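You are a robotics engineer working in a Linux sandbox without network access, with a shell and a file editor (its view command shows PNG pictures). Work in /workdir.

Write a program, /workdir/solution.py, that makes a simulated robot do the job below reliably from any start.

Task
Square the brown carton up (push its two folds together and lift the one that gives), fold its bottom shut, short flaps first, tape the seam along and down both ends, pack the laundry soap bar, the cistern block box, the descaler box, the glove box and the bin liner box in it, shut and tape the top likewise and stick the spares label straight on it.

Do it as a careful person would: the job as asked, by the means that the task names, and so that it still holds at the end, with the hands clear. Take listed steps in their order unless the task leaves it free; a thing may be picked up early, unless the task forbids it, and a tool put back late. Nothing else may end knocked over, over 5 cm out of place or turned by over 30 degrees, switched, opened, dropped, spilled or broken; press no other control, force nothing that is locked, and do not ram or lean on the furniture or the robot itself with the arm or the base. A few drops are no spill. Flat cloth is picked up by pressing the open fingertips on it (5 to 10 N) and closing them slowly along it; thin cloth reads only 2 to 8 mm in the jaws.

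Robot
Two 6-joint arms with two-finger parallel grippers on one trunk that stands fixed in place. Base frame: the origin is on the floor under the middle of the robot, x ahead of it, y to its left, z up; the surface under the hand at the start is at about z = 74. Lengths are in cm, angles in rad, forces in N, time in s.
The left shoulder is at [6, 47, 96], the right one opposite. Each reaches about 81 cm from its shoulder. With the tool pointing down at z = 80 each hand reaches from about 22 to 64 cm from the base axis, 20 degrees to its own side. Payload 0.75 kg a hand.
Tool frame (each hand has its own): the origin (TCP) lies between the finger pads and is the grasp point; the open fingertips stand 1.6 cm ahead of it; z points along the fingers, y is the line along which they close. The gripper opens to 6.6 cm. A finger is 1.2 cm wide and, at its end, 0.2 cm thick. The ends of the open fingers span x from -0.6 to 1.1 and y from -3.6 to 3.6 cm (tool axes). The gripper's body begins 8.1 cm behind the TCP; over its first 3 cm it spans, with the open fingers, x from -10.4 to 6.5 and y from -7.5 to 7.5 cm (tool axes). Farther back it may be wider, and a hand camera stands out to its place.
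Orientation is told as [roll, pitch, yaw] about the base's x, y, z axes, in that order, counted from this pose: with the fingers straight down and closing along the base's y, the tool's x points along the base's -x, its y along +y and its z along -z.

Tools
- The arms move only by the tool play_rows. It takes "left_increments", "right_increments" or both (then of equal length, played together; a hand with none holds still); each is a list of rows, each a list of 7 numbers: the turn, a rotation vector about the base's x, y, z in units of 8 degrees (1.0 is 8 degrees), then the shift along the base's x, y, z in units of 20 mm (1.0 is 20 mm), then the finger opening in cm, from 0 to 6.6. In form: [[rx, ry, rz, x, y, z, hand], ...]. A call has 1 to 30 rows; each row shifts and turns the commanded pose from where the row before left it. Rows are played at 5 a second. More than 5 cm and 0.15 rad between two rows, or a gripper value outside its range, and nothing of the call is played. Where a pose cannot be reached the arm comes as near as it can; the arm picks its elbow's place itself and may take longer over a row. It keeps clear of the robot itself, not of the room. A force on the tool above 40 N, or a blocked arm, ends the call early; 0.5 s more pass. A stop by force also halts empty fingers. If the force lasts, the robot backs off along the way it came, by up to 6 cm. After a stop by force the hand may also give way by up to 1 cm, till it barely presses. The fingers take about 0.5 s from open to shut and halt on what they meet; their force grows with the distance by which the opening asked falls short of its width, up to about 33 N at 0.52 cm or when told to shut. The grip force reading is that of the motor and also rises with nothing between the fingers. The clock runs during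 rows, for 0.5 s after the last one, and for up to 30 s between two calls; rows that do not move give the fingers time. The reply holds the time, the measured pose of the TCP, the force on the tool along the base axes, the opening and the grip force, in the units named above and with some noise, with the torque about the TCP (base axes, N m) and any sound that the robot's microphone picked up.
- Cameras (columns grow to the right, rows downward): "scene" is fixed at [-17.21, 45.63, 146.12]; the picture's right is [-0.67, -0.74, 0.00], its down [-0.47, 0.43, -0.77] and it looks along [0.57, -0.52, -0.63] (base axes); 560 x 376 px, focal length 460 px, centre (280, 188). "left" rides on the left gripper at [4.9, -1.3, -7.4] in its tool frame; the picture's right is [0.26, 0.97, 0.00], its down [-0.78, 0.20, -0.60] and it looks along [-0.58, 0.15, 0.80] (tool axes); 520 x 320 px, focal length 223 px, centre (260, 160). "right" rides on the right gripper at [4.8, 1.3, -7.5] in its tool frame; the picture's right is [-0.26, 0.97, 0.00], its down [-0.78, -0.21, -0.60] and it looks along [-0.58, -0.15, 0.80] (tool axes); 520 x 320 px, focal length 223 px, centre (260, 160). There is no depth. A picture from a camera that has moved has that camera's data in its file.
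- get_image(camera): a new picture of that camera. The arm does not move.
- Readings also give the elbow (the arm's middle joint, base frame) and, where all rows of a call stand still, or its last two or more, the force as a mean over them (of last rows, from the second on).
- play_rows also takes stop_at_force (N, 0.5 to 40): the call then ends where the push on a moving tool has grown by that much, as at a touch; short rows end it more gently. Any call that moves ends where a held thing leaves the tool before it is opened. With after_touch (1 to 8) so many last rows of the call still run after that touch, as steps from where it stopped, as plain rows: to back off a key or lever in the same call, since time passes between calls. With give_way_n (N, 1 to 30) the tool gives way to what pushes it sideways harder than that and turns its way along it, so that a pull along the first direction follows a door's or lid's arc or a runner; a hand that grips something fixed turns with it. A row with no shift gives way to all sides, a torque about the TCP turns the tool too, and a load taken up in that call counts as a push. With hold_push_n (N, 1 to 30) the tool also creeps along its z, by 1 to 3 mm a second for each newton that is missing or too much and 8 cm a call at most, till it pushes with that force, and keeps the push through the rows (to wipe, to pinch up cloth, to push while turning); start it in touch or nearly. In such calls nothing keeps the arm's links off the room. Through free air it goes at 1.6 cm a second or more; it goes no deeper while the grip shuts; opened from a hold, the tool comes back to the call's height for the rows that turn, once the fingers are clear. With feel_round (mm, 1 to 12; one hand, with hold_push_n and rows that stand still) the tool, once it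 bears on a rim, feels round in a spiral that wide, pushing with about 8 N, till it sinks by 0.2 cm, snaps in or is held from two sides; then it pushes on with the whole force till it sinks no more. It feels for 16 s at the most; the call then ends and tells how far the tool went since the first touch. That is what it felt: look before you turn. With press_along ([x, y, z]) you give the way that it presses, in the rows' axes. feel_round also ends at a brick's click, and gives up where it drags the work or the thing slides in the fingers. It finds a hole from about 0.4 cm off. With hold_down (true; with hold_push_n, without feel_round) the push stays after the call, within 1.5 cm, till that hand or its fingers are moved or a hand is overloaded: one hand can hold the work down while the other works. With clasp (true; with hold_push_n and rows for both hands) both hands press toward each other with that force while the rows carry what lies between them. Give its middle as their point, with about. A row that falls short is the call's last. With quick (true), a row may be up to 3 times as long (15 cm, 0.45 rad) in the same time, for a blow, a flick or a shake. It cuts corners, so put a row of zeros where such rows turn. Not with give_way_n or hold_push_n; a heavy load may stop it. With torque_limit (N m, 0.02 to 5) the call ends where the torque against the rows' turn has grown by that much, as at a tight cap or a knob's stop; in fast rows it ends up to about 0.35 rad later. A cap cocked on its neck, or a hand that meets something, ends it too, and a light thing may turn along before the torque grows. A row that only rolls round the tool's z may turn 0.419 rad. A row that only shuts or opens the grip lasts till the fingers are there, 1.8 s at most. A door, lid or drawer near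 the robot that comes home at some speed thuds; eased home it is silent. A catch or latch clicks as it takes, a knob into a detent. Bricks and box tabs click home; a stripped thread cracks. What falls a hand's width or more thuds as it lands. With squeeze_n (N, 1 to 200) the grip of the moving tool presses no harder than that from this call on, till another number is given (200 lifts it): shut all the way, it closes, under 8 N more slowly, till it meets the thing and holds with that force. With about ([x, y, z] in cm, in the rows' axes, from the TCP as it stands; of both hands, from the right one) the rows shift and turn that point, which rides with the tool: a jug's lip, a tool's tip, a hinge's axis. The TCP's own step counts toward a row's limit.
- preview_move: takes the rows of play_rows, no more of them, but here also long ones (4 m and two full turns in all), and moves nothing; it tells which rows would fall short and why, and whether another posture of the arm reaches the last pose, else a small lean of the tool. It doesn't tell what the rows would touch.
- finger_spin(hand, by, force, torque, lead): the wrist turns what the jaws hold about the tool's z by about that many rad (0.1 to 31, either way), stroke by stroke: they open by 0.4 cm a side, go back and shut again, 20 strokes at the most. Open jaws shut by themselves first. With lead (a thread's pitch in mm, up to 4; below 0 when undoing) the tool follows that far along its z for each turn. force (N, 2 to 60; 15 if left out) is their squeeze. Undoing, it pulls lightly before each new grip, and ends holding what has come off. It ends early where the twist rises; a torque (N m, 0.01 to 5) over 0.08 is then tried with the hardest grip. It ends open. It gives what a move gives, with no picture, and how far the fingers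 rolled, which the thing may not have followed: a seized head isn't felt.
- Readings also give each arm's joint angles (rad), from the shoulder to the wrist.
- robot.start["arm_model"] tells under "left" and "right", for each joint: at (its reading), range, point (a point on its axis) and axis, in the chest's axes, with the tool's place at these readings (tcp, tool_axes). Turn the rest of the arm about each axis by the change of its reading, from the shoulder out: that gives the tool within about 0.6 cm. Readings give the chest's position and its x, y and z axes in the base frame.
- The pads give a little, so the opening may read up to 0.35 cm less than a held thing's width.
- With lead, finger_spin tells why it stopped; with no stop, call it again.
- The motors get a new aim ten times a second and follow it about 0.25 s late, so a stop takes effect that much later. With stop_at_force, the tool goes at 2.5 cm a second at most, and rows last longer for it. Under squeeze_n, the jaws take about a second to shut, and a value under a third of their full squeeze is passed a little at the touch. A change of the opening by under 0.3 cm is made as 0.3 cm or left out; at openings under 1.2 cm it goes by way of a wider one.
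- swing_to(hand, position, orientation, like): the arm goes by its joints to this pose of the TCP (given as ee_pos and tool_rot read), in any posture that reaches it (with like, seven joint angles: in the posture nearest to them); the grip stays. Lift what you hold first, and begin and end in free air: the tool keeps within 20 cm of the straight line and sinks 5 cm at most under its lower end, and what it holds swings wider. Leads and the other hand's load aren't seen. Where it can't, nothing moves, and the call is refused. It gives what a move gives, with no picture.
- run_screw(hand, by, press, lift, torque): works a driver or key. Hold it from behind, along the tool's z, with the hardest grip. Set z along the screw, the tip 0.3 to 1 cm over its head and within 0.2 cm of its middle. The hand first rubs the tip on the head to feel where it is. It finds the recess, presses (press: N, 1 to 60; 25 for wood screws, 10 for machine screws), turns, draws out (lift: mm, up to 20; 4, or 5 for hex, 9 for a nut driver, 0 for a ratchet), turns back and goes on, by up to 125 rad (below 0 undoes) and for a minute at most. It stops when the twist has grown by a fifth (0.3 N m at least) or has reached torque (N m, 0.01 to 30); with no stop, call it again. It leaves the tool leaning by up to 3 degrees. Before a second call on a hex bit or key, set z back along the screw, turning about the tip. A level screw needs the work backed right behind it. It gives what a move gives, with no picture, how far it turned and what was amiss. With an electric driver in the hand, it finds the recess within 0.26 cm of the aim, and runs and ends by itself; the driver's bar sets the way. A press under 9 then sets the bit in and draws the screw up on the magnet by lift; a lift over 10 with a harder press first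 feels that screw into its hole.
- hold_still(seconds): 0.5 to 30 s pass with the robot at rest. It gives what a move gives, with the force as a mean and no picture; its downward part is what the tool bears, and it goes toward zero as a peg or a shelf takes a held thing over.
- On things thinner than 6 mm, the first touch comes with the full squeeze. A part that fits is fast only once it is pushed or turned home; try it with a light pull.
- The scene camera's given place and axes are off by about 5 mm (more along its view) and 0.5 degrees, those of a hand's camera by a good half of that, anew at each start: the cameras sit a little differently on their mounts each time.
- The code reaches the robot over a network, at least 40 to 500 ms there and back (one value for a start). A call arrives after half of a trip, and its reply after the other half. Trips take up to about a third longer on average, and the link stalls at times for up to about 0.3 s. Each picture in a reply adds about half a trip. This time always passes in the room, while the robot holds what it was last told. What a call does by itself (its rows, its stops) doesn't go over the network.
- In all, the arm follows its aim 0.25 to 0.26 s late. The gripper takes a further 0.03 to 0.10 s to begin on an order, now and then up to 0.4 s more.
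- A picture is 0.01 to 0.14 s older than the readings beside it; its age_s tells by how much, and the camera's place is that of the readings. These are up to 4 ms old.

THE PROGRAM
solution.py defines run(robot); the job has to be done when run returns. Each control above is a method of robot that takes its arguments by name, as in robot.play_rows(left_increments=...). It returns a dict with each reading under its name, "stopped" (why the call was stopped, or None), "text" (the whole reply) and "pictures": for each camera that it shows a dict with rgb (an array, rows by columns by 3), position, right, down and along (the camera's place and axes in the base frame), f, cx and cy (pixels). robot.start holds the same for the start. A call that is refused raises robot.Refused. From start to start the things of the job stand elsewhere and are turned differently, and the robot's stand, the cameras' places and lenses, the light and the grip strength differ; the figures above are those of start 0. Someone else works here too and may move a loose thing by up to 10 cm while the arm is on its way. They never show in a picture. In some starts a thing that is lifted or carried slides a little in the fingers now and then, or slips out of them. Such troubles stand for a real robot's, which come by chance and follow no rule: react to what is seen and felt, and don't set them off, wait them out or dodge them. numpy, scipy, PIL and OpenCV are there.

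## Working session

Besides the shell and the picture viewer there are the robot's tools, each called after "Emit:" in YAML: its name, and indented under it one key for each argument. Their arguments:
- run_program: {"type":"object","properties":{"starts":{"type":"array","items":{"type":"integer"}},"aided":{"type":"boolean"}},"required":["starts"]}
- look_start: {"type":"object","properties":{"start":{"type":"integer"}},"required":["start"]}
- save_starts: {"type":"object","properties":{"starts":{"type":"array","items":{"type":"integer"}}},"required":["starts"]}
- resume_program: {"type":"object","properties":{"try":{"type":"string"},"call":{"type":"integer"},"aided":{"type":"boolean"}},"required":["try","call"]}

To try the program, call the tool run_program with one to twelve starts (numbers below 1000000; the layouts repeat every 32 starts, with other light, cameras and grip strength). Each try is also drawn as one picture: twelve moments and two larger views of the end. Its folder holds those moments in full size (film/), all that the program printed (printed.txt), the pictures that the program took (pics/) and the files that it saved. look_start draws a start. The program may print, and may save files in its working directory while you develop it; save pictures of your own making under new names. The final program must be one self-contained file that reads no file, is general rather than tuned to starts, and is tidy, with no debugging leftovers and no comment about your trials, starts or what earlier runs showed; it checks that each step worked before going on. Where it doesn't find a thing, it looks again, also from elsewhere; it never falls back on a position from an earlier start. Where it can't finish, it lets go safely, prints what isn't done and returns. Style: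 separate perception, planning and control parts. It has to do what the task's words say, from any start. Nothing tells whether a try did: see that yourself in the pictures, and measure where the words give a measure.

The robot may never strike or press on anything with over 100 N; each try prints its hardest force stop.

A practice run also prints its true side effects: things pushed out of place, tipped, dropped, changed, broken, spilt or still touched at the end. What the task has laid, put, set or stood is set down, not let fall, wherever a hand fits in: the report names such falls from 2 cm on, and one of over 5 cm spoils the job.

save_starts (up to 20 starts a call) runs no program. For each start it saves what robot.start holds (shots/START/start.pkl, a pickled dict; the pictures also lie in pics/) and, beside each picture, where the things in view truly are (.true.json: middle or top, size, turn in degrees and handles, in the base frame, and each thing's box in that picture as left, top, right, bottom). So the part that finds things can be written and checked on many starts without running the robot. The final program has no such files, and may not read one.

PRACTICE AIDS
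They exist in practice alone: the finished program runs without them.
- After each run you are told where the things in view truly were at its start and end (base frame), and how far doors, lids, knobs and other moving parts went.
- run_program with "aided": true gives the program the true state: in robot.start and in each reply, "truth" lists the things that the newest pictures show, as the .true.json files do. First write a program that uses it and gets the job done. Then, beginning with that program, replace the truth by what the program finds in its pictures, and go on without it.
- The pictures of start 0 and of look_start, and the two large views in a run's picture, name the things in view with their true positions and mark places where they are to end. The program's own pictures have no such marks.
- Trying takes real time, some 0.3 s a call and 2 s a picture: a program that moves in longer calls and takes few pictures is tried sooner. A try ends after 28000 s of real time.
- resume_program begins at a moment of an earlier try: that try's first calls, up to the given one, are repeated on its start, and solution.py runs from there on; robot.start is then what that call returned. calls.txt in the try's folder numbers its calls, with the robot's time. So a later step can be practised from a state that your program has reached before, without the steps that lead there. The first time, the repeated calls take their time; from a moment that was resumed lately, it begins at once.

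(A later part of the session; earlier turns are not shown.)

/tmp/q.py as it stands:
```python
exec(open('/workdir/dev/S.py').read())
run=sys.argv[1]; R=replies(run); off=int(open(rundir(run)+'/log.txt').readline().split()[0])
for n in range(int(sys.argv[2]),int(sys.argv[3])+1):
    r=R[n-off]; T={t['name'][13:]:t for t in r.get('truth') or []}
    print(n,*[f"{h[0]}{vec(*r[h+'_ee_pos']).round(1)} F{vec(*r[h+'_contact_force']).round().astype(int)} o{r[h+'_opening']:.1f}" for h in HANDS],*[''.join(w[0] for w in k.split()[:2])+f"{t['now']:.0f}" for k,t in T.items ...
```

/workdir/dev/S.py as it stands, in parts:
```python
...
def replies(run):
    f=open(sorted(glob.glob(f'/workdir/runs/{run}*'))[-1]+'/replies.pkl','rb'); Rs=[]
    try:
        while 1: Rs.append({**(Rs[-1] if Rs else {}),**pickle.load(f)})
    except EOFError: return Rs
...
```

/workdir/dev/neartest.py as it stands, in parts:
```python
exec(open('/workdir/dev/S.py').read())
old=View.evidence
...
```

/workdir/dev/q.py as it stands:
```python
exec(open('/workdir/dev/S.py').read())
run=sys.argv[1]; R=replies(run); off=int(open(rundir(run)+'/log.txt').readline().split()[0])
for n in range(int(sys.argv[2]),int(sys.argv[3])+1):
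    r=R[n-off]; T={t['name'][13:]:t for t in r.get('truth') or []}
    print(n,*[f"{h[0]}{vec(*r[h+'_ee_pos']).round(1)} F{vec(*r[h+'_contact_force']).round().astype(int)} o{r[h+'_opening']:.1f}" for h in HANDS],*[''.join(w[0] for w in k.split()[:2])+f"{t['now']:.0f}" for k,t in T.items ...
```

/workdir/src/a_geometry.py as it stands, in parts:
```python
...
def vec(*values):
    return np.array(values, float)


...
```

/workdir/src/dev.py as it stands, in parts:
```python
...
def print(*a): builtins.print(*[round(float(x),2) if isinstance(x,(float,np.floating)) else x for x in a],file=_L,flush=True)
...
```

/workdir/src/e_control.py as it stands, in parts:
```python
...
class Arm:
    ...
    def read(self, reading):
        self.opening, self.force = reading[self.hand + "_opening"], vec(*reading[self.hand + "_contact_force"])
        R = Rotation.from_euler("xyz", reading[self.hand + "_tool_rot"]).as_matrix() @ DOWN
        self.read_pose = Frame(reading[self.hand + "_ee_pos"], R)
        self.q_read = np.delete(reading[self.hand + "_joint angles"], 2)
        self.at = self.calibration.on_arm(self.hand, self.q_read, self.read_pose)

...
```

```bash
cd /workdir && sed -n '/STEP 1$/,/find_flat\|^ *f 107/p' runs/161_start120/log.txt | head -20; python3 dev/q.py 161_start120 88 96; grep -n "def squaring_keys" -B28 -A45 src/d_plan.py
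```

```text
52 STEP 1
52 square_up
   f 58 flat ca (38.8 -11.8 -89) e(0.2 -0.8 1)
58 park bin lin
   f 77 flat ca (38.7 -11.7 -89) e(0.1 -0.7 1)
   w 87 2 a40.90 h2.0 0.12 0.02
   w 89 2 a40.95 h2.0 -0.03 0.09
   w 90 22 a40.24 h21.6 -0.12 -0.09
   w 92 58 a35.34 h61.9 -0.41 -0.04
  ! 95 ['stopped in row 19 (left hand): the force on the tool passed its limit at 40 N (the readings are from after the stop); the commanded pose is now the measured one']
Trying again: a move ended early (stopped in row 19 (left hand): the force on the tool passed its limit at 40 N (the readings are from after the stop); the commanded pose is now the measured one).
101 square_up
   f 107 flat ca (43.3 -7.4 130) e(12.2 15.0 -136)
88 l[38.5  7.3 77. ] F[ 6 -8 -2] o6.6 r[ 39.2 -31.   77.5] F[ 6  1 -5] o6.6 lw2 [47.0, 23.0, 81.5]
89 l[38.6  6.2 77.2] F[-2  6  3] o6.6 r[ 39.2 -29.7  77.7] F[-6 -7  2] o6.6 lw2 [47.0, 23.0, 81.5]
90 l[38.9  6.8 77.6] F[ 8  1 -2] o6.6 r[ 39.1 -28.3  83.2] F[  0 -10  -4] o6.6 lw22 [47.0, 23.0, 81.5]
91 l[39.   5.4 78.7] F[ 4  1 -4] o5.6 r[ 39.  -29.   88.2] F[ 8 -3 -2] o5.5 lw43 [47.0, 23.0, 81.5]
92 l[38.7  4.3 83. ] F[ 6 -4 -7] o2.1 r[ 38.9 -32.   89.1] F[ 1 -1  2] o1.9 lw62 [47.0, 23.0, 81.5]
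93 l[40.2 -2.9 93.9] F[-6 14  3] o1.4 r[ 38.6 -23.6  93.6] F[-7 -9  0] o1.5 lw135 [47.0, 23.0, 81.5]
94 l[40.3 -2.9 93.9] F[-6 13  4] o1.4 r[ 38.6 -23.6  93.6] F[ -7 -11  -1] o1.5 lw135 [47.0, 23.0, 81.5]
95 l[38.4  0.3 83.9] F[0 1 1] o0.0 r[ 38.1 -26.8  92.8] F[1 0 3] o0.0 lw96 [47.0, 23.0, 81.5]
96 l[38.6  0.1 84.2] F[-2  2 -1] o2.0 r[ 38.  -26.8  92.8] F[2 1 2] o0.0 lw95 [47.0, 23.0, 81.5]
45-    """
46-    k = Folds(*key)
47-    long, short = 12.1 * incline(k.slant), 8.6 * incline(k.slant + k.opening)
48-    return upright(k.x, k.y, k.z + 0.4 + short[2] - long[2], k.yaw), long, short
49-
50-
51-def tube_points(*key):
52-    tube, long, short = folded_tube(*key)
53-    return tube.out(span((-1, -1, -1.06), (1, 1, 1)).surface(0.4) @ (long, short, FLAT_SIZE[1] / 2 * Y))
54-
55-
56-def fold_pose(hand, *key):
57-    """A hand with its lower fingertip at one of the tube's two folds.
58-
59-    `left` and `right` tell how steeply the hands point, the depths how far past the folds their fingertips reach.
60-    """
61-    k, inward, (tube, long, short) = Folds(*key), SIDE[hand][1], folded_tube(*key)
62-    slope, depth, skew = (k.left, k.left_depth, k.skew) if hand == "left" else (k.right, k.right_depth, 0)
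63-    z, across = incline(slope, inward), inward * unit(long + short)
64-    tips = -inward * (long + short) - k.gap * across + depth * z + k.grip / 2 * incline(slope + 90, inward)
65-    R = tool_axes(z, -Y) @ rot(Y, -skew)
66-    return tube.pose(Pose(tips - TIP * R[:, 2], R, k.grip, k.squeeze * across))
67-
68-
69-def fold_distance(key):
70-    return 2 * np.linalg.norm(sum(folded_tube(*key)[1:]))
71-
72-
73:def squaring_keys(flat, bed, skew):
74-    """By stages, from above the flat carton to the squared tube, lying on a long wall at `bed`."""
75-    def lying(opening, shift=0.0, **more):
76-        middle = flat.out((8.6 * (cosd(opening) - 1) + shift) * X)
77-        return Folds(*middle, flat.yaw, opening, skew=skew)._replace(**more)
78-    apart = lying(2, gap=1.2)
79-    ajar = lying(40, 2, left=-48, right=-72, squeeze=4, left_depth=0.3)
80-    caught = lying(52, 6, slant=-8, left=-36, right=-55, grip=3, squeeze=3.5, left_depth=0.1)
81-    raised = caught._replace(z=caught.z + 1, opening=58, slant=-14, left=-33, right=-48, grip=2)
82-    lifted = Folds(*bed.p + Z, bed.yaw, 70, -25, -15, -35, grip=2, left_depth=0.1, squeeze=3.5)
83-    square = lifted._replace(opening=95, slant=-36, left=0, right=-30, grip=1.5, squeeze=3)
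84-    bent = square._replace(opening=138, slant=-46, left=5, squeeze=2)
85-    tipped = square._replace(z=bed.p[2], opening=98, slant=-12, left=-30, right=-50, grip=0)
86-    down = tipped._replace(opening=82, slant=0, left=-48, right=-60, squeeze=0)
87-    return chained({
88-        "reach": [apart._replace(z=apart.z + 9), apart._replace(z=apart.z + 1.5)],
89-        "lower": [apart._replace(left_depth=-0.2, right_depth=0.4)],
90-        "ready": [apart],
91-        "meet": [lying(2), lying(2, squeeze=3)],
92-        "prise": [lying(3, squeeze=11), lying(12, left=-67, right=-72, squeeze=10), lying(22, left=-59, right=-74, squeeze=6.5)],
93-        "catch": [ajar, caught, raised],
94-        "bend": [lifted, square, bent],
95-        "lay": [square._replace(opening=108, z=bed.p[2], grip=0), tipped, down],
96-        "leave": [down._replace(gap=3, z=down.z + 2.5), down._replace(gap=5, z=down.z + 14)]})
97-
98-
99-def carry_pose(x, y, z, yaw, roll, pitch, lean, along):
100-    """The right hand pinching a long flap of the tube whose middle is at x, y, z; at roll 90 it lies, that flap on top."""
101-    R = rot(Y, -lean) @ DOWN
102-    tips = vec(along, -HALF_WIDTH, WALL / 2 + FLAP - 3.4)
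103-    return Frame((x, y, z), rot(Z, yaw) @ rot(Y, pitch) @ rot(X, -roll)).pose(Pose(tips - TIP * R[:, 2], R, 0))
104-
105-
106-def lying_tube(bed):
107-    return Carton(bed.p + (HALF_WIDTH + 0.2) * Z, rot(Z, bed.yaw + 180) @ rot(X, -90), FLAP + 0.2)
108-
109-
110-def upturned(place):
111-    return Carton(place.p + (WALL / 2 + FLAP + 0.1) * Z, place.R, FLAP + 0.1)
112-
113-
114-def on_end(place):
115-    return Carton(place.p + (HALF_LENGTH + 0.2) * Z, place.R @ rot(Y, -90), 0.3)
116-
117-
118-def on_bottom(place):
```

```bash
cd /workdir && export OMP_NUM_THREADS=1 && cat > /tmp/a.py <<'E'
exec(open('/workdir/dev/S.py').read())
for run,ks in (('161_start120',range(91,97)),('151_start107',range(90,95))):
    R=replies(run)
    for k in ks: print(run,k,vec(*R[k]['left_joint angles']),vec(*R[k]['left_ee_pos']),vec(*R[k]['left_contact_force']),vec(*R[k]['left_moment']),R[k]['stopped'])
E
python3 /tmp/a.py; sed -n '/STEP 1$/,/STEP 2/p' runs/151_start107/log.txt | cut -c1-150| head -20; grep -n "^class Way" -A62 src/*.py | cut -d- -f3- ; cat src/d_site.py
```

```text
161_start120 91 [ 0.7   0.67  0.    1.79  1.48  0.56 -0.48] [39.    5.35 78.69] [ 3.9  1.1 -4.2] [ 0.11 -0.19  0.  ] None
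161_start120 92 [ 0.68  0.62  0.    1.84  1.72  0.7  -0.68] [38.7   4.27 82.96] [ 5.9 -3.8 -6.8] [ 0.08 -0.06  0.15] None
161_start120 93 [ 0.74  0.73  0.    1.67  2.28  1.15 -0.99] [40.25 -2.91 93.89] [-5.8 13.8  2.9] [-0.03 -0.04 -0.19] None
161_start120 94 [ 0.74  0.73  0.    1.67  2.28  1.15 -0.99] [40.26 -2.91 93.89] [-5.9 13.3  4.3] [-0.06 -0.05 -0.2 ] None
161_start120 95 [ 0.71  0.74  0.    1.77  2.    0.9  -0.91] [38.39  0.31 83.9 ] [-0.2  0.8  1.2] [ 0.26 -0.04  0.05] stopped in row 19 (left hand): the force on the tool passed its limit at 40 N (the readings are from after the stop); the commanded pose is now the measured one
161_start120 96 [ 0.71  0.74  0.    1.76  2.02  0.9  -0.93] [38.63  0.11 84.24] [-1.5  1.6 -1. ] [ 0.21 -0.06  0.06] None
151_start107 90 [0.88 0.59 0.   1.81 0.46 0.5  0.53] [32.9   7.81 76.79] [-2.9  3.4  3.3] [ 0.13  0.15 -0.12] None
151_start107 91 [0.9  0.61 0.   1.76 0.42 0.52 0.58] [32.87  6.41 76.9 ] [-4.4  9.6  2.7] [ 0.06 -0.16 -0.05] None
151_start107 92 [0.84 0.58 0.   1.9  0.96 0.41 0.01] [32.7   6.92 77.2 ] [ 6.7 -0.2 -4. ] [ 0.29  0.12 -0.22] None
151_start107 93 [ 0.83  0.58  0.    1.93  1.3   0.43 -0.32] [32.62  6.26 77.62] [0.3 0.8 0.4] [ 0.04  0.14 -0.05] stopped in row 14 (left hand): the force on the tool passed its limit at 40 N (the readings are from after the stop); the commanded pose is now the measured one
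151_start107 94 [ 0.83  0.57  0.    1.93  1.3   0.44 -0.33] [32.58  6.23 77.88] [ 2.7  0.9 -7.5] [ 0.16 -0.18  0.17] None
52 STEP 1
52 square_up
   f 58 flat ca (33.4 -11.8 -89) e(-0.2 -0.8 1)
58 park bin lin
   f 77 flat ca (33.4 -11.6 -89) e(-0.2 -0.6 1)
   w 91 2 a40.91 h2.0 0.01 0.03
   w 92 22 a40.19 h21.8 -0.13 -0.07
  ! 93 ['stopped in row 14 (left hand): the force on the tool passed its limit at 40 N (the readings are from after the stop); the commanded pose is n
Trying again: a move ended early (stopped in row 14 (left hand): the force on the tool passed its limit at 40 N (the readings are from after the stop)
  ! 97 ['heard: thud']
99 square_up
   f 105 flat ca (33.9 -12.5 -87) e(0.3 -1.4 2)
   w 119 2 a40.64 h5.7 -0.01 0.02
   w 120 22 a39.62 h26.5 -0.04 0.03
   w 122 58 a37.28 h39.2 -1.04 -0.02
   c 135 5 (38.0 -16.0 91) sh-3 [0 0 0 0] e[-0.  -0.3  0.1] y-89.0 lw88
135 STEP 2
src/c_travel.py:101:class Way:
    """Paths of the hands and the points that their load passes: how freely the arms follow them, and what is in the way."""

    def __init__(self, paths, load=(), ignore=()):
        self.freedom, self.ignore = min(ease(hand, path) for hand, path in paths), ignore
        hands = np.array([gripper_points(pose.grip) @ pose.R.T + pose.p for _, path in paths for pose in path])
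        wrists = [pedestal(hand).distance([pose.p - HAND_LENGTH * pose.R[:, 2] for pose in path]) for hand, path in paths]
        self.headroom = 0.3 + min(hands[:, 2 * len(FINGER):, 2].min() - TABLE, np.concatenate(wrists).min() - LINK_RADIUS)
        self.points = np.vstack([*hands, *load])

    def gap(self, blocks):
        return min(block.distance(self.points).min() for block in blocks)

    def blocked_by(self, world):
        return [name for name in ITEMS if name in world.things and name not in self.ignore and self.gap(world.bulk(name)) < 1]

    def cost(self, world):
        if self.freedom < 0.03:
            return np.inf
        room = min(self.headroom, self.gap(world.obstacles([*ITEMS, *self.ignore])))
        return 0.5 * len(self.blocked_by(world)) + 10 * max(0, 0.15 - self.freedom) + 4 * max(0, 1.3 - room) ** 2


def carried(block, path):
    """The points that a block passes when it rides with the tool from a path's first pose on."""
    held = Frame(*path[0][:2]).into(block.surface())
    return [Frame(*pose[:2]).out(held) for pose in path]


def easiest(world, options, way_of):
    """The option whose way costs least, that way and its cost. Options come in the order of preference."""
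    best = None
    for option in options:
        way = way_of(option)
        cost = way.cost(world)
        if best is None or cost < best[2] - 0.05:
            best = option, way, cost
        if cost < 0.05:
            break
    return best


# ======================================================================
# Planning: what goes where on the table
# ======================================================================

EASY, FEASIBLE = 0.4, 3.0


def prints(world, name, start, goal):
    """The points that a thing passes as it slides from one place to another."""
    ends = [(*start.p, start.yaw), (*goal.p, start.yaw + wrap(goal.yaw - start.yaw))]
    return [block.surface() for key in np.linspace(*ends, 12) for block in world.bulk(name, upright(*key))]


def standing_way(bed, goal):
    return max((standing_up(bed, goal, lean) for lean in (0, 15, 30)), key=lambda path: min(0.3, ease("right", path[::3])))


def squaring_room(flat, bed, skew, goal):
    """The hands' paths from the flat carton to the one that stands at the goal, and the points that it passes."""
    keys, up = sum(squaring_keys(flat, bed, skew).values(), []), standing_way(bed, goal)[::2]
    points = np.vstack([tube_points(*key) for key in keys if not key.gap])
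    return ([(hand, sweep(partial(fold_pose, hand), keys, 2, 0.15)) for hand in HANDS] + [("right", up)],
            [points[points[:, 2] > TABLE + 2.5]] + carried(lying_tube(bed).bulk, up))


def squaring_options(flat):
    """Where the opened carton may be laid to be stood up from there, and how the left hand may be skewed to open it."""
    return [(upright(x, flat.p[1] + aside, TABLE, yaw), skew)
            for yaw, aside, x, skew in product((-90, -80), (-2, -5, 1), (38, 41, 35), (0, 12, -12))]


def plan_squaring(world, goal):
    flat = world.things[FLAT]
    return easiest(world, squaring_options(flat), lambda option: Way(*squaring_room(flat, *option, goal), [FLAT]))


def plan_sliding(world, goal):
    """A place near the flat carton where it can be opened as it is turned, or else where it can be turned square."""
    flat = world.things[FLAT]

    def shifting(place):
        paths, load = squaring_room(place, *squaring_options(place)[0], goal)
        return Way(paths, load + prints(world, FLAT, flat, place), [FLAT])

    def turning(place):
        unturned = Frame(place.p, flat.R)
        return Way(sliding_paths(unturned, place).items(),
                   prints(world, FLAT, flat, unturned) + prints(world, FLAT, unturned, place), [FLAT])
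    spots = sorted(product(max(35, world.near_edge + 10) + vec(0, 2, 4, 6), range(-22, -3, 2), [TABLE]),
                   key=lambda spot: np.linalg.norm(spot - flat.p))
    plan = easiest(world, [Frame(spot, flat.R) for spot in spots], shifting)
    return plan if plan[2] < FEASIBLE - 1 else easiest(world, [upright(*spot, -90) for spot in spots], turning)


def carton_places(world):
    """Where the carton is worked on: in the reach of both hands and to the right of the label feeder.

    Where it would overhang the table, it stands farther out and nearer to the arm that has to stretch most.
    """
    feeder = np.vstack([block.surface() for name in (FEEDER, LABEL) for block in world.bulk(name)])
    out = np.clip((world.near_edge - 25) / 4.5, 0, 1)
    wanted = {"bottom": vec(35, -6.5, 1) + out * vec(3.5, -3, -3), "packing": vec(33.3, -6.5, -3) + out * vec(3.2, 2, 0),
              "top": vec(39.8, -6.5, -3) + out * vec(0.7, -1.5, 0)}
    return {name: upright(x, (feeder[feeder[:, 0] < x + 14, 1] - 11.5).min(initial=y), TABLE, yaw)
            for name, (x, y, yaw) in wanted.items()}


def work_way(*places):
    """The room that the carton takes at its places, and the hands when they tip it over."""
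    first = places[0]
    keys = sum(tipping_keys(upturned(first).rim, upright(41, first.p[1], TABLE, first.yaw)).values(), [])
    return Way([(hand, sweep(partial(clasp_pose, hand), keys, 2, 0.15)) for hand in HANDS],
               [place.block(span((-14.5, -11, 0), (14.5, 11, 2))).surface(2) for place in places])


def gun_way(gun):
    turned = gun_turned(gun, gun_turn(gun))
    up = gun_raising(turned, GUN_IN_TOOL)[::3]
    return Way([("right", up)], [turned.out(GUN_BODY)] + [Frame(*pose[:2]).out(GUN_IN_TOOL.out(GUN_BODY)) for pose in up], [GUN])


def fetching_paths(gun, home, along, turn, back):
    """Paths that hoist the gun from wherever it lies, and that lay it at its home the right side up."""
    return gun_hoisting(gun, along, turn, back), gun_hoisting(home, along, turn + 180 * (gun.R[2, 2] < 0), 4)[::-1]


def plan_fetching(world, home, gun):
    def way(option):
        passed = [tipped(gun, pitch, option[2] * pitch / 88).out(GUN_BODY) for pitch in (40, 65, 88)]
        return Way([("right", path[::2]) for path in fetching_paths(gun, home, *option)], passed, [GUN])
    return easiest(world, product((-10, -7), (0, 180), (12, 24, 0)), way)[0]


def plan_toppling(world, home, gun):
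    def way(option):
        up, down, _ = toppling_paths(gun, home, *option)
        return Way([("right", path[::2]) for path in (advance(up[0]._replace(grip=OPEN)) + up, down)], ignore=[GUN])
    return easiest(world, product((0, 180), (-1, 1), (0, 20, -20, 40, -40), (0, 180)), way)[0]


def plan_grip(world, name, item, grips):
    return easiest(world, grips, lambda grip: Way([(ITEMS[name].hand, item_reach(item, *grip))], ignore=[name, FLAT]))


def packing_grips(name):
    return [(SLOTS[name].ahead, SLOTS[name].tilt, turn) for turn in (0, 180)]


ANY_GRIP = [(ahead, tilt, turn) for tilt in (0, 15, -15, 30) for ahead in (0, 2, -2) for turn in (0, 180)]


def plan_parking(world, name, grip, reserved):
    """The nearest free spot where a small box is off the reserved ways and can be gripped for packing."""
    item, hand = world.things[name], ITEMS[name].hand
    taken = np.vstack([way.points for way in reserved] + [block.surface(1) for block in world.obstacles([name])])
    taken = KDTree(taken[taken[:, 2] < TABLE + 6, :2])
    places = grid(upright(0, 0, item.p[2], 0), np.arange(24, 62, 2), np.arange(4, 82, 2) * SIDE[hand][1]).reshape(-1, 3)
    places = places[np.argsort(np.linalg.norm(places - item.p, axis=1))]
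    for room in (3.5, 1.5):
        for place, turn in product(places[taken.query(places[:, :2])[0] > room + 2], (0, 30, -30, 60, -60, 90)):
            spot = Block(place, rot(Z, heading(place - shoulder(hand)) + turn - grip[2]), item.size)
            if (taken.query(spot.surface()[:, :2])[0].min() > room and world.on_table(spot.surface(20), 0.5)
                    and plan_grip(world, name, spot, [grip])[2] < 0.05
                    and plan_grip(world, name, spot, packing_grips(name))[2] < 0.05):
                return spot
    raise Failure(f"there is no room for the {name}")
```

```bash
cd /workdir && sed -n 93,97p runs/161_start120/calls.txt | cut -c1-300; ls runs/161_start120 runs/161_start120/film; python3 - <<'E'
exec(open('/workdir/dev/S.py').read())
R=replies('161_start120')
print(R[95]['text'][-900:])
for t in R[95]['truth']:
    if 'centre' in t: print(t['name'],t['centre'],t.get('yaw'),t.get('tilt'))
R=replies('151_start107')
print(R[93]['text'][-400:])
for t in R[93]['truth']:
    if 'centre' in t and 'carton' not in t['name']: print(t['name'],t['centre'],t.get('yaw'),t.get('tilt'))
E
sed -n 480,535p src/f_job.py
```

```text
93 231.1 s play_rows
94 234.6 s hold_still
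95 238.9 s play_rows
96 241.1 s play_rows
97 242.7 s play_rows
runs/161_start120:
calls.txt
film
film.png
fits.pkl
log.txt
pics
printed.txt
replies.pkl
solution.py
states.pkl

runs/161_start120/film:
00_0s.png
01_39s.png
02_78s.png
03_121s.png
04_187s.png
05_263s.png
06_382s.png
07_484s.png
08_552s.png
09_608s.png
10_667s.png
11_714s.png
8, 1.2]
left_moment: [0.26, -0.04, 0.05]
left_opening: 0.0
left_grip_force: 0.1
left_joint angles: [0.712, 0.738, 0.0, 1.768, 2.0, 0.897, -0.913]
left_elbow: [24.59, 30.9, 114.18]
right_ee_pos: [38.07, -26.82, 92.83]
right_tool_rot: [0.831, -0.066, 0.052]
right_contact_force: [1.2, 0.5, 2.9]
right_moment: [-0.13, -0.1, -0.03]
right_opening: 0.0
right_grip_force: 25.4
right_joint angles: [0.168, 0.106, 0.0, 2.145, 1.026, 1.019, -0.546]
right_elbow: [15.01, -45.51, 125.19]
left joints allow a turn about the tool's z of: [2.094, -3.84]
right joints allow a turn about the tool's z of: [3.491, -2.443]
chest position: [0.01, -0.0, 96.0]
chest axes: [[1.0, 0.0, 0.0], [0.0, 1.0, 0.0], [0.0, 0.0, 1.0]]
stops so far: 1, the hardest at 40 N
stopped in row 19 (left hand): the force on the tool passed its limit at 40 N (the readings are from after the stop); the commanded pose is now the measured one
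brown carton [36.9, -15.6, 74.2] -90.0 0
laundry soap bar [26.6, 13.0, 75.7] -8.0 0
cistern block box [41.4, 36.3, 75.5] 147.0 0
descaler box [24.2, 32.4, 75.8] -104.0 0
glove box [29.8, -36.8, 75.9] -173.0 0
bin liner box [58.0, -40.2, 76.0] -22.0 0
spares label [47.0, 23.0, 81.5] -90.0 0
brown carton left wall [36.7, -2.6, 82.8] None None
brown carton left top flap [46.0, -2.6, 82.8] None None
brown carton left bottom flap [27.5, -2.7, 82.8] None None
brown carton back wall [36.8, -14.0, 91.5] None None
brown carton right bottom flap [27.7, -27.1, 82.8] None None
brown carton back top flap [46.5, -13.9, 91.5] None None
brown carton back bottom flap [27.2, -14.1, 91.5] None None
brown carton front top flap [46.5, -15.6, 74.2] None None
ut the tool's z of: [2.618, -3.316]
right joints allow a turn about the tool's z of: [2.793, -3.142]
chest position: [-0.01, -0.01, 96.01]
chest axes: [[1.0, 0.0, 0.0], [0.0, 1.0, 0.0], [0.0, 0.0, 1.0]]
stops so far: 1, the hardest at 40 N
stopped in row 14 (left hand): the force on the tool passed its limit at 40 N (the readings are from after the stop); the commanded pose is now the measured one
laundry soap bar [38.3, 36.6, 75.7] -145.0 0
cistern block box [28.0, 20.3, 75.5] 158.0 0
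descaler box [23.7, 40.1, 75.8] 36.0 0
glove box [25.0, -37.8, 75.9] 1.0 0
bin liner box [54.3, -40.1, 76.0] 158.0 0
spares label [42.0, 23.0, 81.5] -90.0 0
label feeder [44.6, 23.0, 77.7] -90.0 0
        self.body.follow({"right": rubbing["tack"]})
        self.body.grip("left", 1.5)
        self.body.follow({"left": laying["leave"]})

    def inspect(self):
        rim = self.eyes.watch().rim
        self.body.rest("left")
        views = self.eyes.tour("right", overhead_poses("right", rim.p), 2)
        self.body.rest("right")
        label = find_label(views + [self.eyes.view("scene")], WALL + 0.45, CARD)
        if not label or not alike(label, rim, HALF_WIDTH - LABEL_WIDTH / 2 + 1, 8):
            raise Failure("the label does not lie straight on the carton")

    # Setbacks

    def attempt(self, step, hands=HANDS):
        for _ in range(3):
            try:
                return step()
            except Setback as setback:
                print(f"Trying again: {setback}.")
                self.let_go(hands)
                if CARTON in self.world.things:
                    self.eyes.watch(hands=hands)
        step()

    def let_go(self, hands=HANDS):
        """Put down what the hands hold and take them clear."""
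        for hand in hands:
            arm = self.arm[hand]
            if hand in self.put_back and self.body.grip(hand, 0) > 1:
                self.put_back[hand]()
            self.release(hand, arm.grip if arm.push.any() else min(OPEN, arm.opening + 2))
            self.body.nudge(hand, 5 * Z - 3 * arm.want.R[:, 2])
        for hand in hands:
            self.body.rest(hand)


def run(robot):
    job = Job(robot)
    steps = job.steps()
    try:
        while steps:
            job.attempt(steps[0][1])
            steps.pop(0)
    except (Failure, robot.Refused) as failure:
        print(f"Given up: {failure}. Not done: {'; '.join(name for name, _ in steps)}.")
        with suppress(Failure, robot.Refused):
            job.let_go()
    else:
        print("The carton is packed, taped and labelled.")
```

```bash
cd /workdir && for f in runs/{122,138,145,148,151,161}_*/log.txt; do awk -v f=${f#runs/} '/STEP/{s=$3} /passed its limit|blocked|left the tool|Trying again|EXC/{print substr(f,1,13),"S"s,substr($0,1,100)}' $f 2>/dev/null; done | grep -v "Trying again: a move ended" | cut -c1-125
```

```text
138_start48/l S1   ! 79 ['stopped in row 5 (right hand): the held thing left the tool; the commanded pose is now the 
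138_start48/l S11   ! 462 ['stopped in row 5 (left hand): the held thing left the tool; the commanded pose is now the 
138_start52/l S10   ! 380 ['stopped in row 5 (left hand): the held thing left the tool; the commanded pose is now the 
138_start52/l S16 Trying again: the tape gun has slid in the fingers.
138_start52/l S16 Trying again: the tape gun has slid in the fingers.
138_start52/l S16 Trying again: the tape gun has slid in the fingers.
138_start55/l S9 EXC Failure('the fingers do not get round the laundry soap bar') [('run', 2532), ('attempt', 2364), 
138_start57/l S1   ! 65 ['stopped in row 5 (left hand): the held thing left the tool; the commanded pose is now the m
138_start57/l S6   ! 337 ['heard: thud, thud', 'stopped in row 15 (right hand): the held thing left the tool; the com
138_start57/l S6 Trying again: the tape gun has slipped out of the fingers.
138_start57/l S13   ! 567 ['stopped in row 5 (right hand): the held thing left the tool; the commanded pose is now the
138_start57/l S16 EXC Failure('the tape gun is not to be seen') [('run', 2532), ('attempt', 2364), ('g', 2456), ('shut
138_start60/l S16 Trying again: the tape gun has slid in the fingers.
138_start60/l S16 Trying again: the tape gun has slid in the fingers.
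138_start60/l S16 Trying again: the tape gun has slid in the fingers.
138_start60/l S16 Trying again: the tape gun has slid in the fingers.
138_start60/l S16   ! 822 ['stopped in row 6 (right hand): the force on the tool passed its limit at 48 N (the reading
138_start60/l S16 EXC Setback('the right arm is held up on its way') [('run', 2532), ('attempt', 2367), ('let_go', 237
145_start64/l S5   ! 229 ['heard: thud', 'stopped in row 27 (right hand): the held thing left the tool; the commanded
145_start64/l S5 EXC Failure('the right arm finds no way to where it has to go') [('run', 2559), ('attempt', 2383), (
145_start65/l S9 Trying again: the left arm cannot follow its path.
145_start65/l S10   ! 421 ['stopped in row 9 (left hand): the held thing left the tool; the commanded pose is now the 
145_start65/l S10 Trying again: the left arm is held up on its way.
145_start66/l S11 Trying again: the left arm cannot follow its path.
145_start66/l S11 Trying again: the left arm cannot follow its path.
145_start66/l S16 Trying again: the tape gun has slid in the fingers.
145_start68/l S16   ! 681 ['stopped in row 3 (right hand): the force on the tool passed its limit at 40 N (the reading
145_start68/l S16   ! 682 ['stopped in row 6 (right hand): the force on the tool passed its limit at 40 N (the reading
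145_start68/l S16   ! 685 ['stopped in row 2 (right hand): the force on the tool passed its limit at 40 N (the reading
145_start68/l S16 Trying again: the right arm is held up on its way.
145_start68/l S16   ! 690 ['stopped in row 4 (right hand): the force on the tool passed its limit at 46 N (the reading
145_start68/l S16 EXC Setback('the right arm is held up on its way') [('run', 2559), ('attempt', 2386), ('let_go', 239
145_start69/l S1   ! 66 ['stopped in row 5 (left hand): the held thing left the tool; the commanded pose is now the m
145_start75/l S5 Trying again: the tape gun has slid in the fingers.
145_start75/l S5 EXC Setback('a move ended early (out of reach)') [('run', 2559), ('attempt', 2386), ('let_go', 2396)
148_start76/l S1   ! 65 ['stopped in row 5 (left hand): the held thing left the tool; the commanded pose is now the m
148_start76/l S9   ! 364 ['stopped in row 5 (left hand): the held thing left the tool; the commanded pose is now the 
148_start77/l S9 EXC Failure('the fingers do not get round the laundry soap bar') [('run', 2564), ('attempt', 2382), 
148_start80/l S11   ! 458 ['stopped in row 5 (left hand): the held thing left the tool; the commanded pose is now the 
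148_start81/l S11   ! 442 ['stopped in row 5 (left hand): the held thing left the tool; the commanded pose is now the 
148_start81/l S16 Trying again: the tape gun has slid in the fingers.
151_start101/ S16 Trying again: the tape gun has slid in the fingers.
151_start101/ S16 Trying again: the tape gun has slid in the fingers.
151_start101/ S16 Trying again: the tape gun has slid in the fingers.
151_start101/ S16   ! 951 ['stopped in row 30 (right hand): the force on the tool passed its limit at 40 N (the readin
151_start107/ S1   ! 93 ['stopped in row 14 (left hand): the force on the tool passed its limit at 40 N (the readings
151_start109/ S5 Trying again: the tape gun does not lie at its place.
151_start109/ S5 Trying again: the tape gun does not lie at its place.
151_start109/ S5 Trying again: the tape gun does not lie at its place.
151_start109/ S5 Trying again: the tape gun does not lie at its place.
151_start109/ S5 Trying again: the tape gun does not lie at its place.
151_start109/ S5 Trying again: the tape gun does not lie at its place.
151_start109/ S5 Trying again: the tape gun does not lie at its place.
151_start109/ S5 Trying again: the tape gun does not lie at its place.
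151_start109/ S5 Trying again: the tape gun does not lie at its place.
151_start109/ S5 Trying again: the tape gun does not lie at its place.
151_start109/ S5 Trying again: the tape gun does not lie at its place.
151_start109/ S5   ! 685 ['stopped in row 7 (right hand): the held thing left the tool; the commanded pose is now the
151_start109/ S5 Trying again: the tape gun is not between the fingers.
151_start109/ S5 Trying again: the tape gun is not between the fingers.
151_start109/ S5 Trying again: the tape gun is not between the fingers.
151_start109/ S5 EXC Setback('the tape gun is not between the fingers') [('run', 2576), ('attempt', 2400), ('g', 2486
151_start110/ S5   ! 263 ['stopped in row 10 (right hand): the held thing left the tool; the commanded pose is now th
151_start110/ S11   ! 504 ['stopped in row 6 (left hand): the held thing left the tool; the commanded pose is now the 
151_start110/ S11 Trying again: the left arm is held up on its way.
151_start110/ S11 EXC Failure('the left arm finds no way to where it has to go') [('run', 2576), ('attempt', 2394), ('
151_start111/ S5   ! 224 ['heard: thud', 'stopped in row 8 (right hand): the held thing left the tool; the commanded 
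151_start111/ S5 Trying again: the tape gun has slipped out of the fingers.
151_start111/ S5 EXC Failure('the fingers do not get round the tape gun') [('run', 2576), ('attempt', 2394), ('g', 24
161_start112/ S1 EXC Failure('the fingers do not get round the laundry soap bar') [('run', 2642), ('attempt', 2460), 
161_start115/ S10 Trying again: the cistern block box is hemmed in.
161_start115/ S10 EXC Failure('the left arm finds no way to where it has to go') [('run', 2642), ('attempt', 2460), ('
161_start117/ S11   ! 425 ['stopped in row 5 (left hand): the held thing left the tool; the commanded pose is now the 
161_start120/ S1   ! 95 ['stopped in row 19 (left hand): the force on the tool passed its limit at 40 N (the readings
161_start120/ S1   ! 124 ['stopped in row 8 (right hand): the arm was blocked (hand on something outside); the comman
161_start120/ S1 Trying again: the right arm is held up on its way.
161_start120/ S1   ! 138 ['stopped in row 17 (right hand): the force on the tool passed its limit at 42 N (the readin
161_start120/ S1 Trying again: the right arm is held up on its way.
161_start120/ S1 EXC Failure('the glove box is not to be seen') [('run', 2642), ('attempt', 2466), ('g', 2552), ('squ
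```

```bash
cd /workdir && sed -n 290,480p src/f_job.py
```

```text
        self.body.travel("right", path("right", "draw", "crease", "hold"))
        self.body.follow({"right": path("right", "draw", "crease")})
        self.body.wait(4)
        self.body.follow({"right": path("right", "hold")})
        self.body.follow({"left": path("left", "both")})
        self.body.nudge("right", 6 * Z - 4 * Y)
        self.world.things[CARTON].flaps[:] = 90
        self.eyes.watch(hands=["right"])

    def move_gun(self, path_of, choose, width=2.1, squeeze=200):
        """Grip the gun where it has some width and follow path_of(gun, choose(gun)); gives where it lay and the choice."""
        def paths(*given):
            return advance(path_of(*given)[0]._replace(grip=min(width + 2.9, OPEN))), path_of(*given)
        gun, choice = self.approach(GUN, "right", paths, choose)
        if abs(self.body.grip("right", 0, squeeze_n=squeeze) - width) > 0.4:
            raise Setback("the tape gun is not between the fingers")
        self.body.follow({"right": path_of(gun, choice)})
        self.put_back["right"] = partial(self.body.follow, {"right": path_of(gun, choice)[::-1]})
        return gun, choice

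    def leave_gun(self, lying, opening=5, way=Z):
        self.release("right", opening)
        self.world.things[GUN] = lying
        self.body.nudge("right", 8 * way)

    def fetch_gun(self, home):
        gun, how = self.move_gun(lambda gun, how: gun_hoisting(gun, *how), partial(plan_fetching, self.world, home), squeeze=12)
        arm, down = self.arm["right"], fetching_paths(gun, home, *how)[1]
        arm.bear(arm.at.into(arm.at.p + span((-6, -6, -27), (6, 6, -9)).surface()), GUN_WEIGHT)
        self.body.travel("right", down, [GUN])
        self.body.follow({"right": down})
        self.leave_gun(home)

    def topple_gun(self, home):
        gun, how = self.move_gun(lambda gun, how: toppling_paths(gun, home, *how)[0], partial(plan_toppling, self.world, home), 5.4)
        arm, (_, down, lying) = self.arm["right"], toppling_paths(gun, home, *how)
        arm.bear(arm.at.into(gun.out(GUN_BODY) + 6 * Z), GUN_WEIGHT)
        self.body.travel("right", down, [GUN])
        self.body.follow({"right": down})
        self.leave_gun(lying, OPEN, -arm.at.R[:, 2])

    def bring_gun_home(self):
        """If it is not there, look till two sightings agree, and fetch it."""
        home = self.places[GUN]
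        for _ in range(9):
            before, gun = self.world.things[GUN], self.eyes.find(GUN, "right")
            if alike(gun, home, 5, 45):
                return
            if alike(gun, before, 4, 20):
                (self.topple_gun if on_edge(gun) else self.fetch_gun)(home)
                self.eyes.watch(hands=["right"])
        raise Failure("the tape gun does not come to lie at its place")

    def settle_gun(self, turn_for):
        """See to it that the gun lies at its place, and turn it there by turn_for(gun)."""
        self.bring_gun_home()
        if turn_for(self.world.things[GUN]):
            self.leave_gun(gun_turned(*self.move_gun(gun_turning, turn_for)))

    def turn_gun_back(self):
        def turn_for(gun):
            angle = wrap(self.places[GUN].yaw - gun.yaw)
            return angle * (abs(angle) > 20)
        self.settle_gun(turn_for)
        self.body.rest("right")

    def take_gun(self):
        def hold_for(gun):
            if gun_turn(gun):
                raise Setback("the tape gun does not lie as it did")
            return GUN_IN_TOOL
        self.settle_gun(gun_turn)
        gun, arm = self.move_gun(gun_raising, hold_for)[0], self.arm["right"]
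        arm.bear(GUN_IN_TOOL.out(GUN_BODY), GUN_WEIGHT)
        self.gun_held, self.put_back["right"] = GUN_IN_TOOL, partial(self.lower_gun, gun)
        self.body.nudge("right", 8 * Z)
        self.put_back["right"] = partial(self.lay_gun, gun, arm.q)
        self.body.drive("right", gun_swing(), 0)

    def check_gun(self):
        """See that the gun is still in the hand and, unless it is canted between the jaws, whether it has slid there."""
        arm = self.arm["right"]
        if abs(arm.opening - 2.2) > 0.5:
            raise Setback("the tape gun has slipped out of the fingers")
        if arm.opening < 2.25:
            views = [self.eyes.view(camera) for camera in ("right", "scene")]
            self.gun_held = find_held(gun_shape, arm.at, GUN_IN_TOOL, views, 0.5) or self.gun_held
        arm.bear(self.gun_held.out(GUN_BODY), GUN_WEIGHT, self.gun_held.out(ROLLER))

    def return_gun(self):
        if "right" in self.put_back:
            self.put_back["right"]()
        self.eyes.watch()

    def lay_gun(self, home, over_home):
        arm, (outside, taping) = self.arm["right"], gun_swing()
        self.body.nudge("right", np.clip(self.world.things[CARTON].rim.p[2] + 10 - arm.at.out(arm.load)[:, 2].min(), 0, 10) * Z)
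        self.body.travel("right", [Pose(*forward("right", taping)[:2], 0)], [GUN], taping)
        if not self.body.drive("right", [taping, outside, over_home], 0):
            raise Setback("the right arm is held up on its way")
        self.put_back["right"] = partial(self.lower_gun, home)
        self.lower_gun(home)

    def lower_gun(self, home):
        self.check_gun()
        down = gun_lowering(home, self.gun_held, self.arm["right"].q)
        self.body.move("right", down[0], free=True)
        self.body.follow({"right": down})
        self.leave_gun(home)

    def tape_seam(self, lean, step_aside):
        """Lay a strip; halfway, the holding hand takes the path that is left in `step_aside`.

        A strip with a gap is laid anew, with the roller a little to one side where the gap was.
        """
        self.take_gun()
        self.check_gun()
        rim, misses = self.world.things[CARTON].rim, dict.fromkeys(LEAST_RIPS, 0)
        self.body.travel("right", taping_path(rim, GUN_IN_TOOL, sum(taping_keys(rim, lean, {}).values(), [])), [GUN])
        while max(misses.values()) < 5:
            self.check_gun()
            if not alike(self.gun_held, GUN_IN_TOOL, 3, 13):
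                raise Setback("the tape gun has slid in the fingers")
            keys = taping_keys(rim, lean, {stage: (0, -0.8, 0.8)[n % 3] for stage, n in misses.items()})
            for stage, stroke in keys.items():
                if stage in ("far half", "near end"):
                    self.check_gun()
                if stage == "near half" and step_aside:
                    self.body.follow({"left": step_aside.pop()})
                if self.roll(rim, stroke) < LEAST_RIPS.get(stage, -1):
                    break
            else:
                self.body.nudge("left", 7 * Z + 3 * Y)
                return
            caught = np.linalg.norm(self.arm["right"].give) > 3
            self.roll(rim, taping_return(keys, stage))
            if caught:
                raise Setback("the roller has caught on the carton")
            misses[stage] += 1
        raise Failure("the tape does not stick")

    def roll(self, rim, keys):
        """Take the gun through some keys; gives the number of rips heard, or -1 if the tape snapped before its end.

        The holding hand takes up the roller's push on an end wall.
        """
        stroke, hold, along = taping_path(rim, self.gun_held, keys), self.arm["left"].want, rim.R[:, 0]
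        paths, pushes = {"right": stroke}, [pose.push @ along for pose in stroke]
        if np.abs(pushes).max() > 2:
            paths["left"] = [hold._replace(push=hold.push - push * along - abs(push) * Z) for push in np.clip(pushes, -3, 3)]
        self.body.heard = ""
        self.body.follow(paths)
        if abs(keys[-1].along) > 14:
            self.body.settle("right")
        return -1 if "snap" in self.body.heard and keys[-1].height > -3 else self.body.heard.count("rip")

    # The label

    def stick_label(self):
        goal = label_place(self.world.things[CARTON].rim)
        if LABEL in self.world.things:
            self.lay_label(goal)
        for hand, path in (("left", label_paths(goal)["hold"]), ("right", rubbing_paths(goal)["rub"])):
            if np.linalg.norm(self.arm[hand].at.p - path[0].p) > 8:
                self.body.travel(hand, descent(path[0], 6) + path)
            self.body.follow({hand: path})
        self.body.nudge("left", 6 * Z)

    def lay_label(self, goal):
        """Peel the label off its feeder and tack it down."""
        arm = self.arm["left"]
        self.body.rest("right")
        self.eyes.find(LABEL, "left")
        label = self.approach(LABEL, "left", lambda at, _: (label_paths(at)["reach"], label_paths(at)["peel"]))[0]
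        self.body.grip("left", 0)
        self.body.follow({"left": label_paths(label)["peel"]})
        laying, rubbing = label_paths(goal), rubbing_paths(goal)
        arm.bear(span((-4, -5, 0), (4, 5, 12)).surface())
        self.body.travel("left", descent(laying["lay"][0], 4) + laying["lay"] + laying["leave"], [LABEL])
        self.body.move("left", laying["lay"][0])
        views = self.eyes.tour("right", overhead_poses("right", goal.out((2, -6, 5))), 2) + [self.eyes.view("scene")]
        seen = find_held(band_shape, arm.at, LABEL_IN_TOOL, views, 0.3)
        if not seen:
            raise Setback("the label is not in the fingers")
        if not alike(seen, LABEL_IN_TOOL, 1.5, 1.8):
            laying = {stage: regripped(path, LABEL_IN_TOOL, seen) for stage, path in laying.items()}
        arm.bear()
        del self.world.things[LABEL]
        self.body.travel("right", sum(rubbing.values(), []))
        self.body.follow({"left": laying["lay"]})
        self.body.follow({"right": rubbing["tack"]})
```

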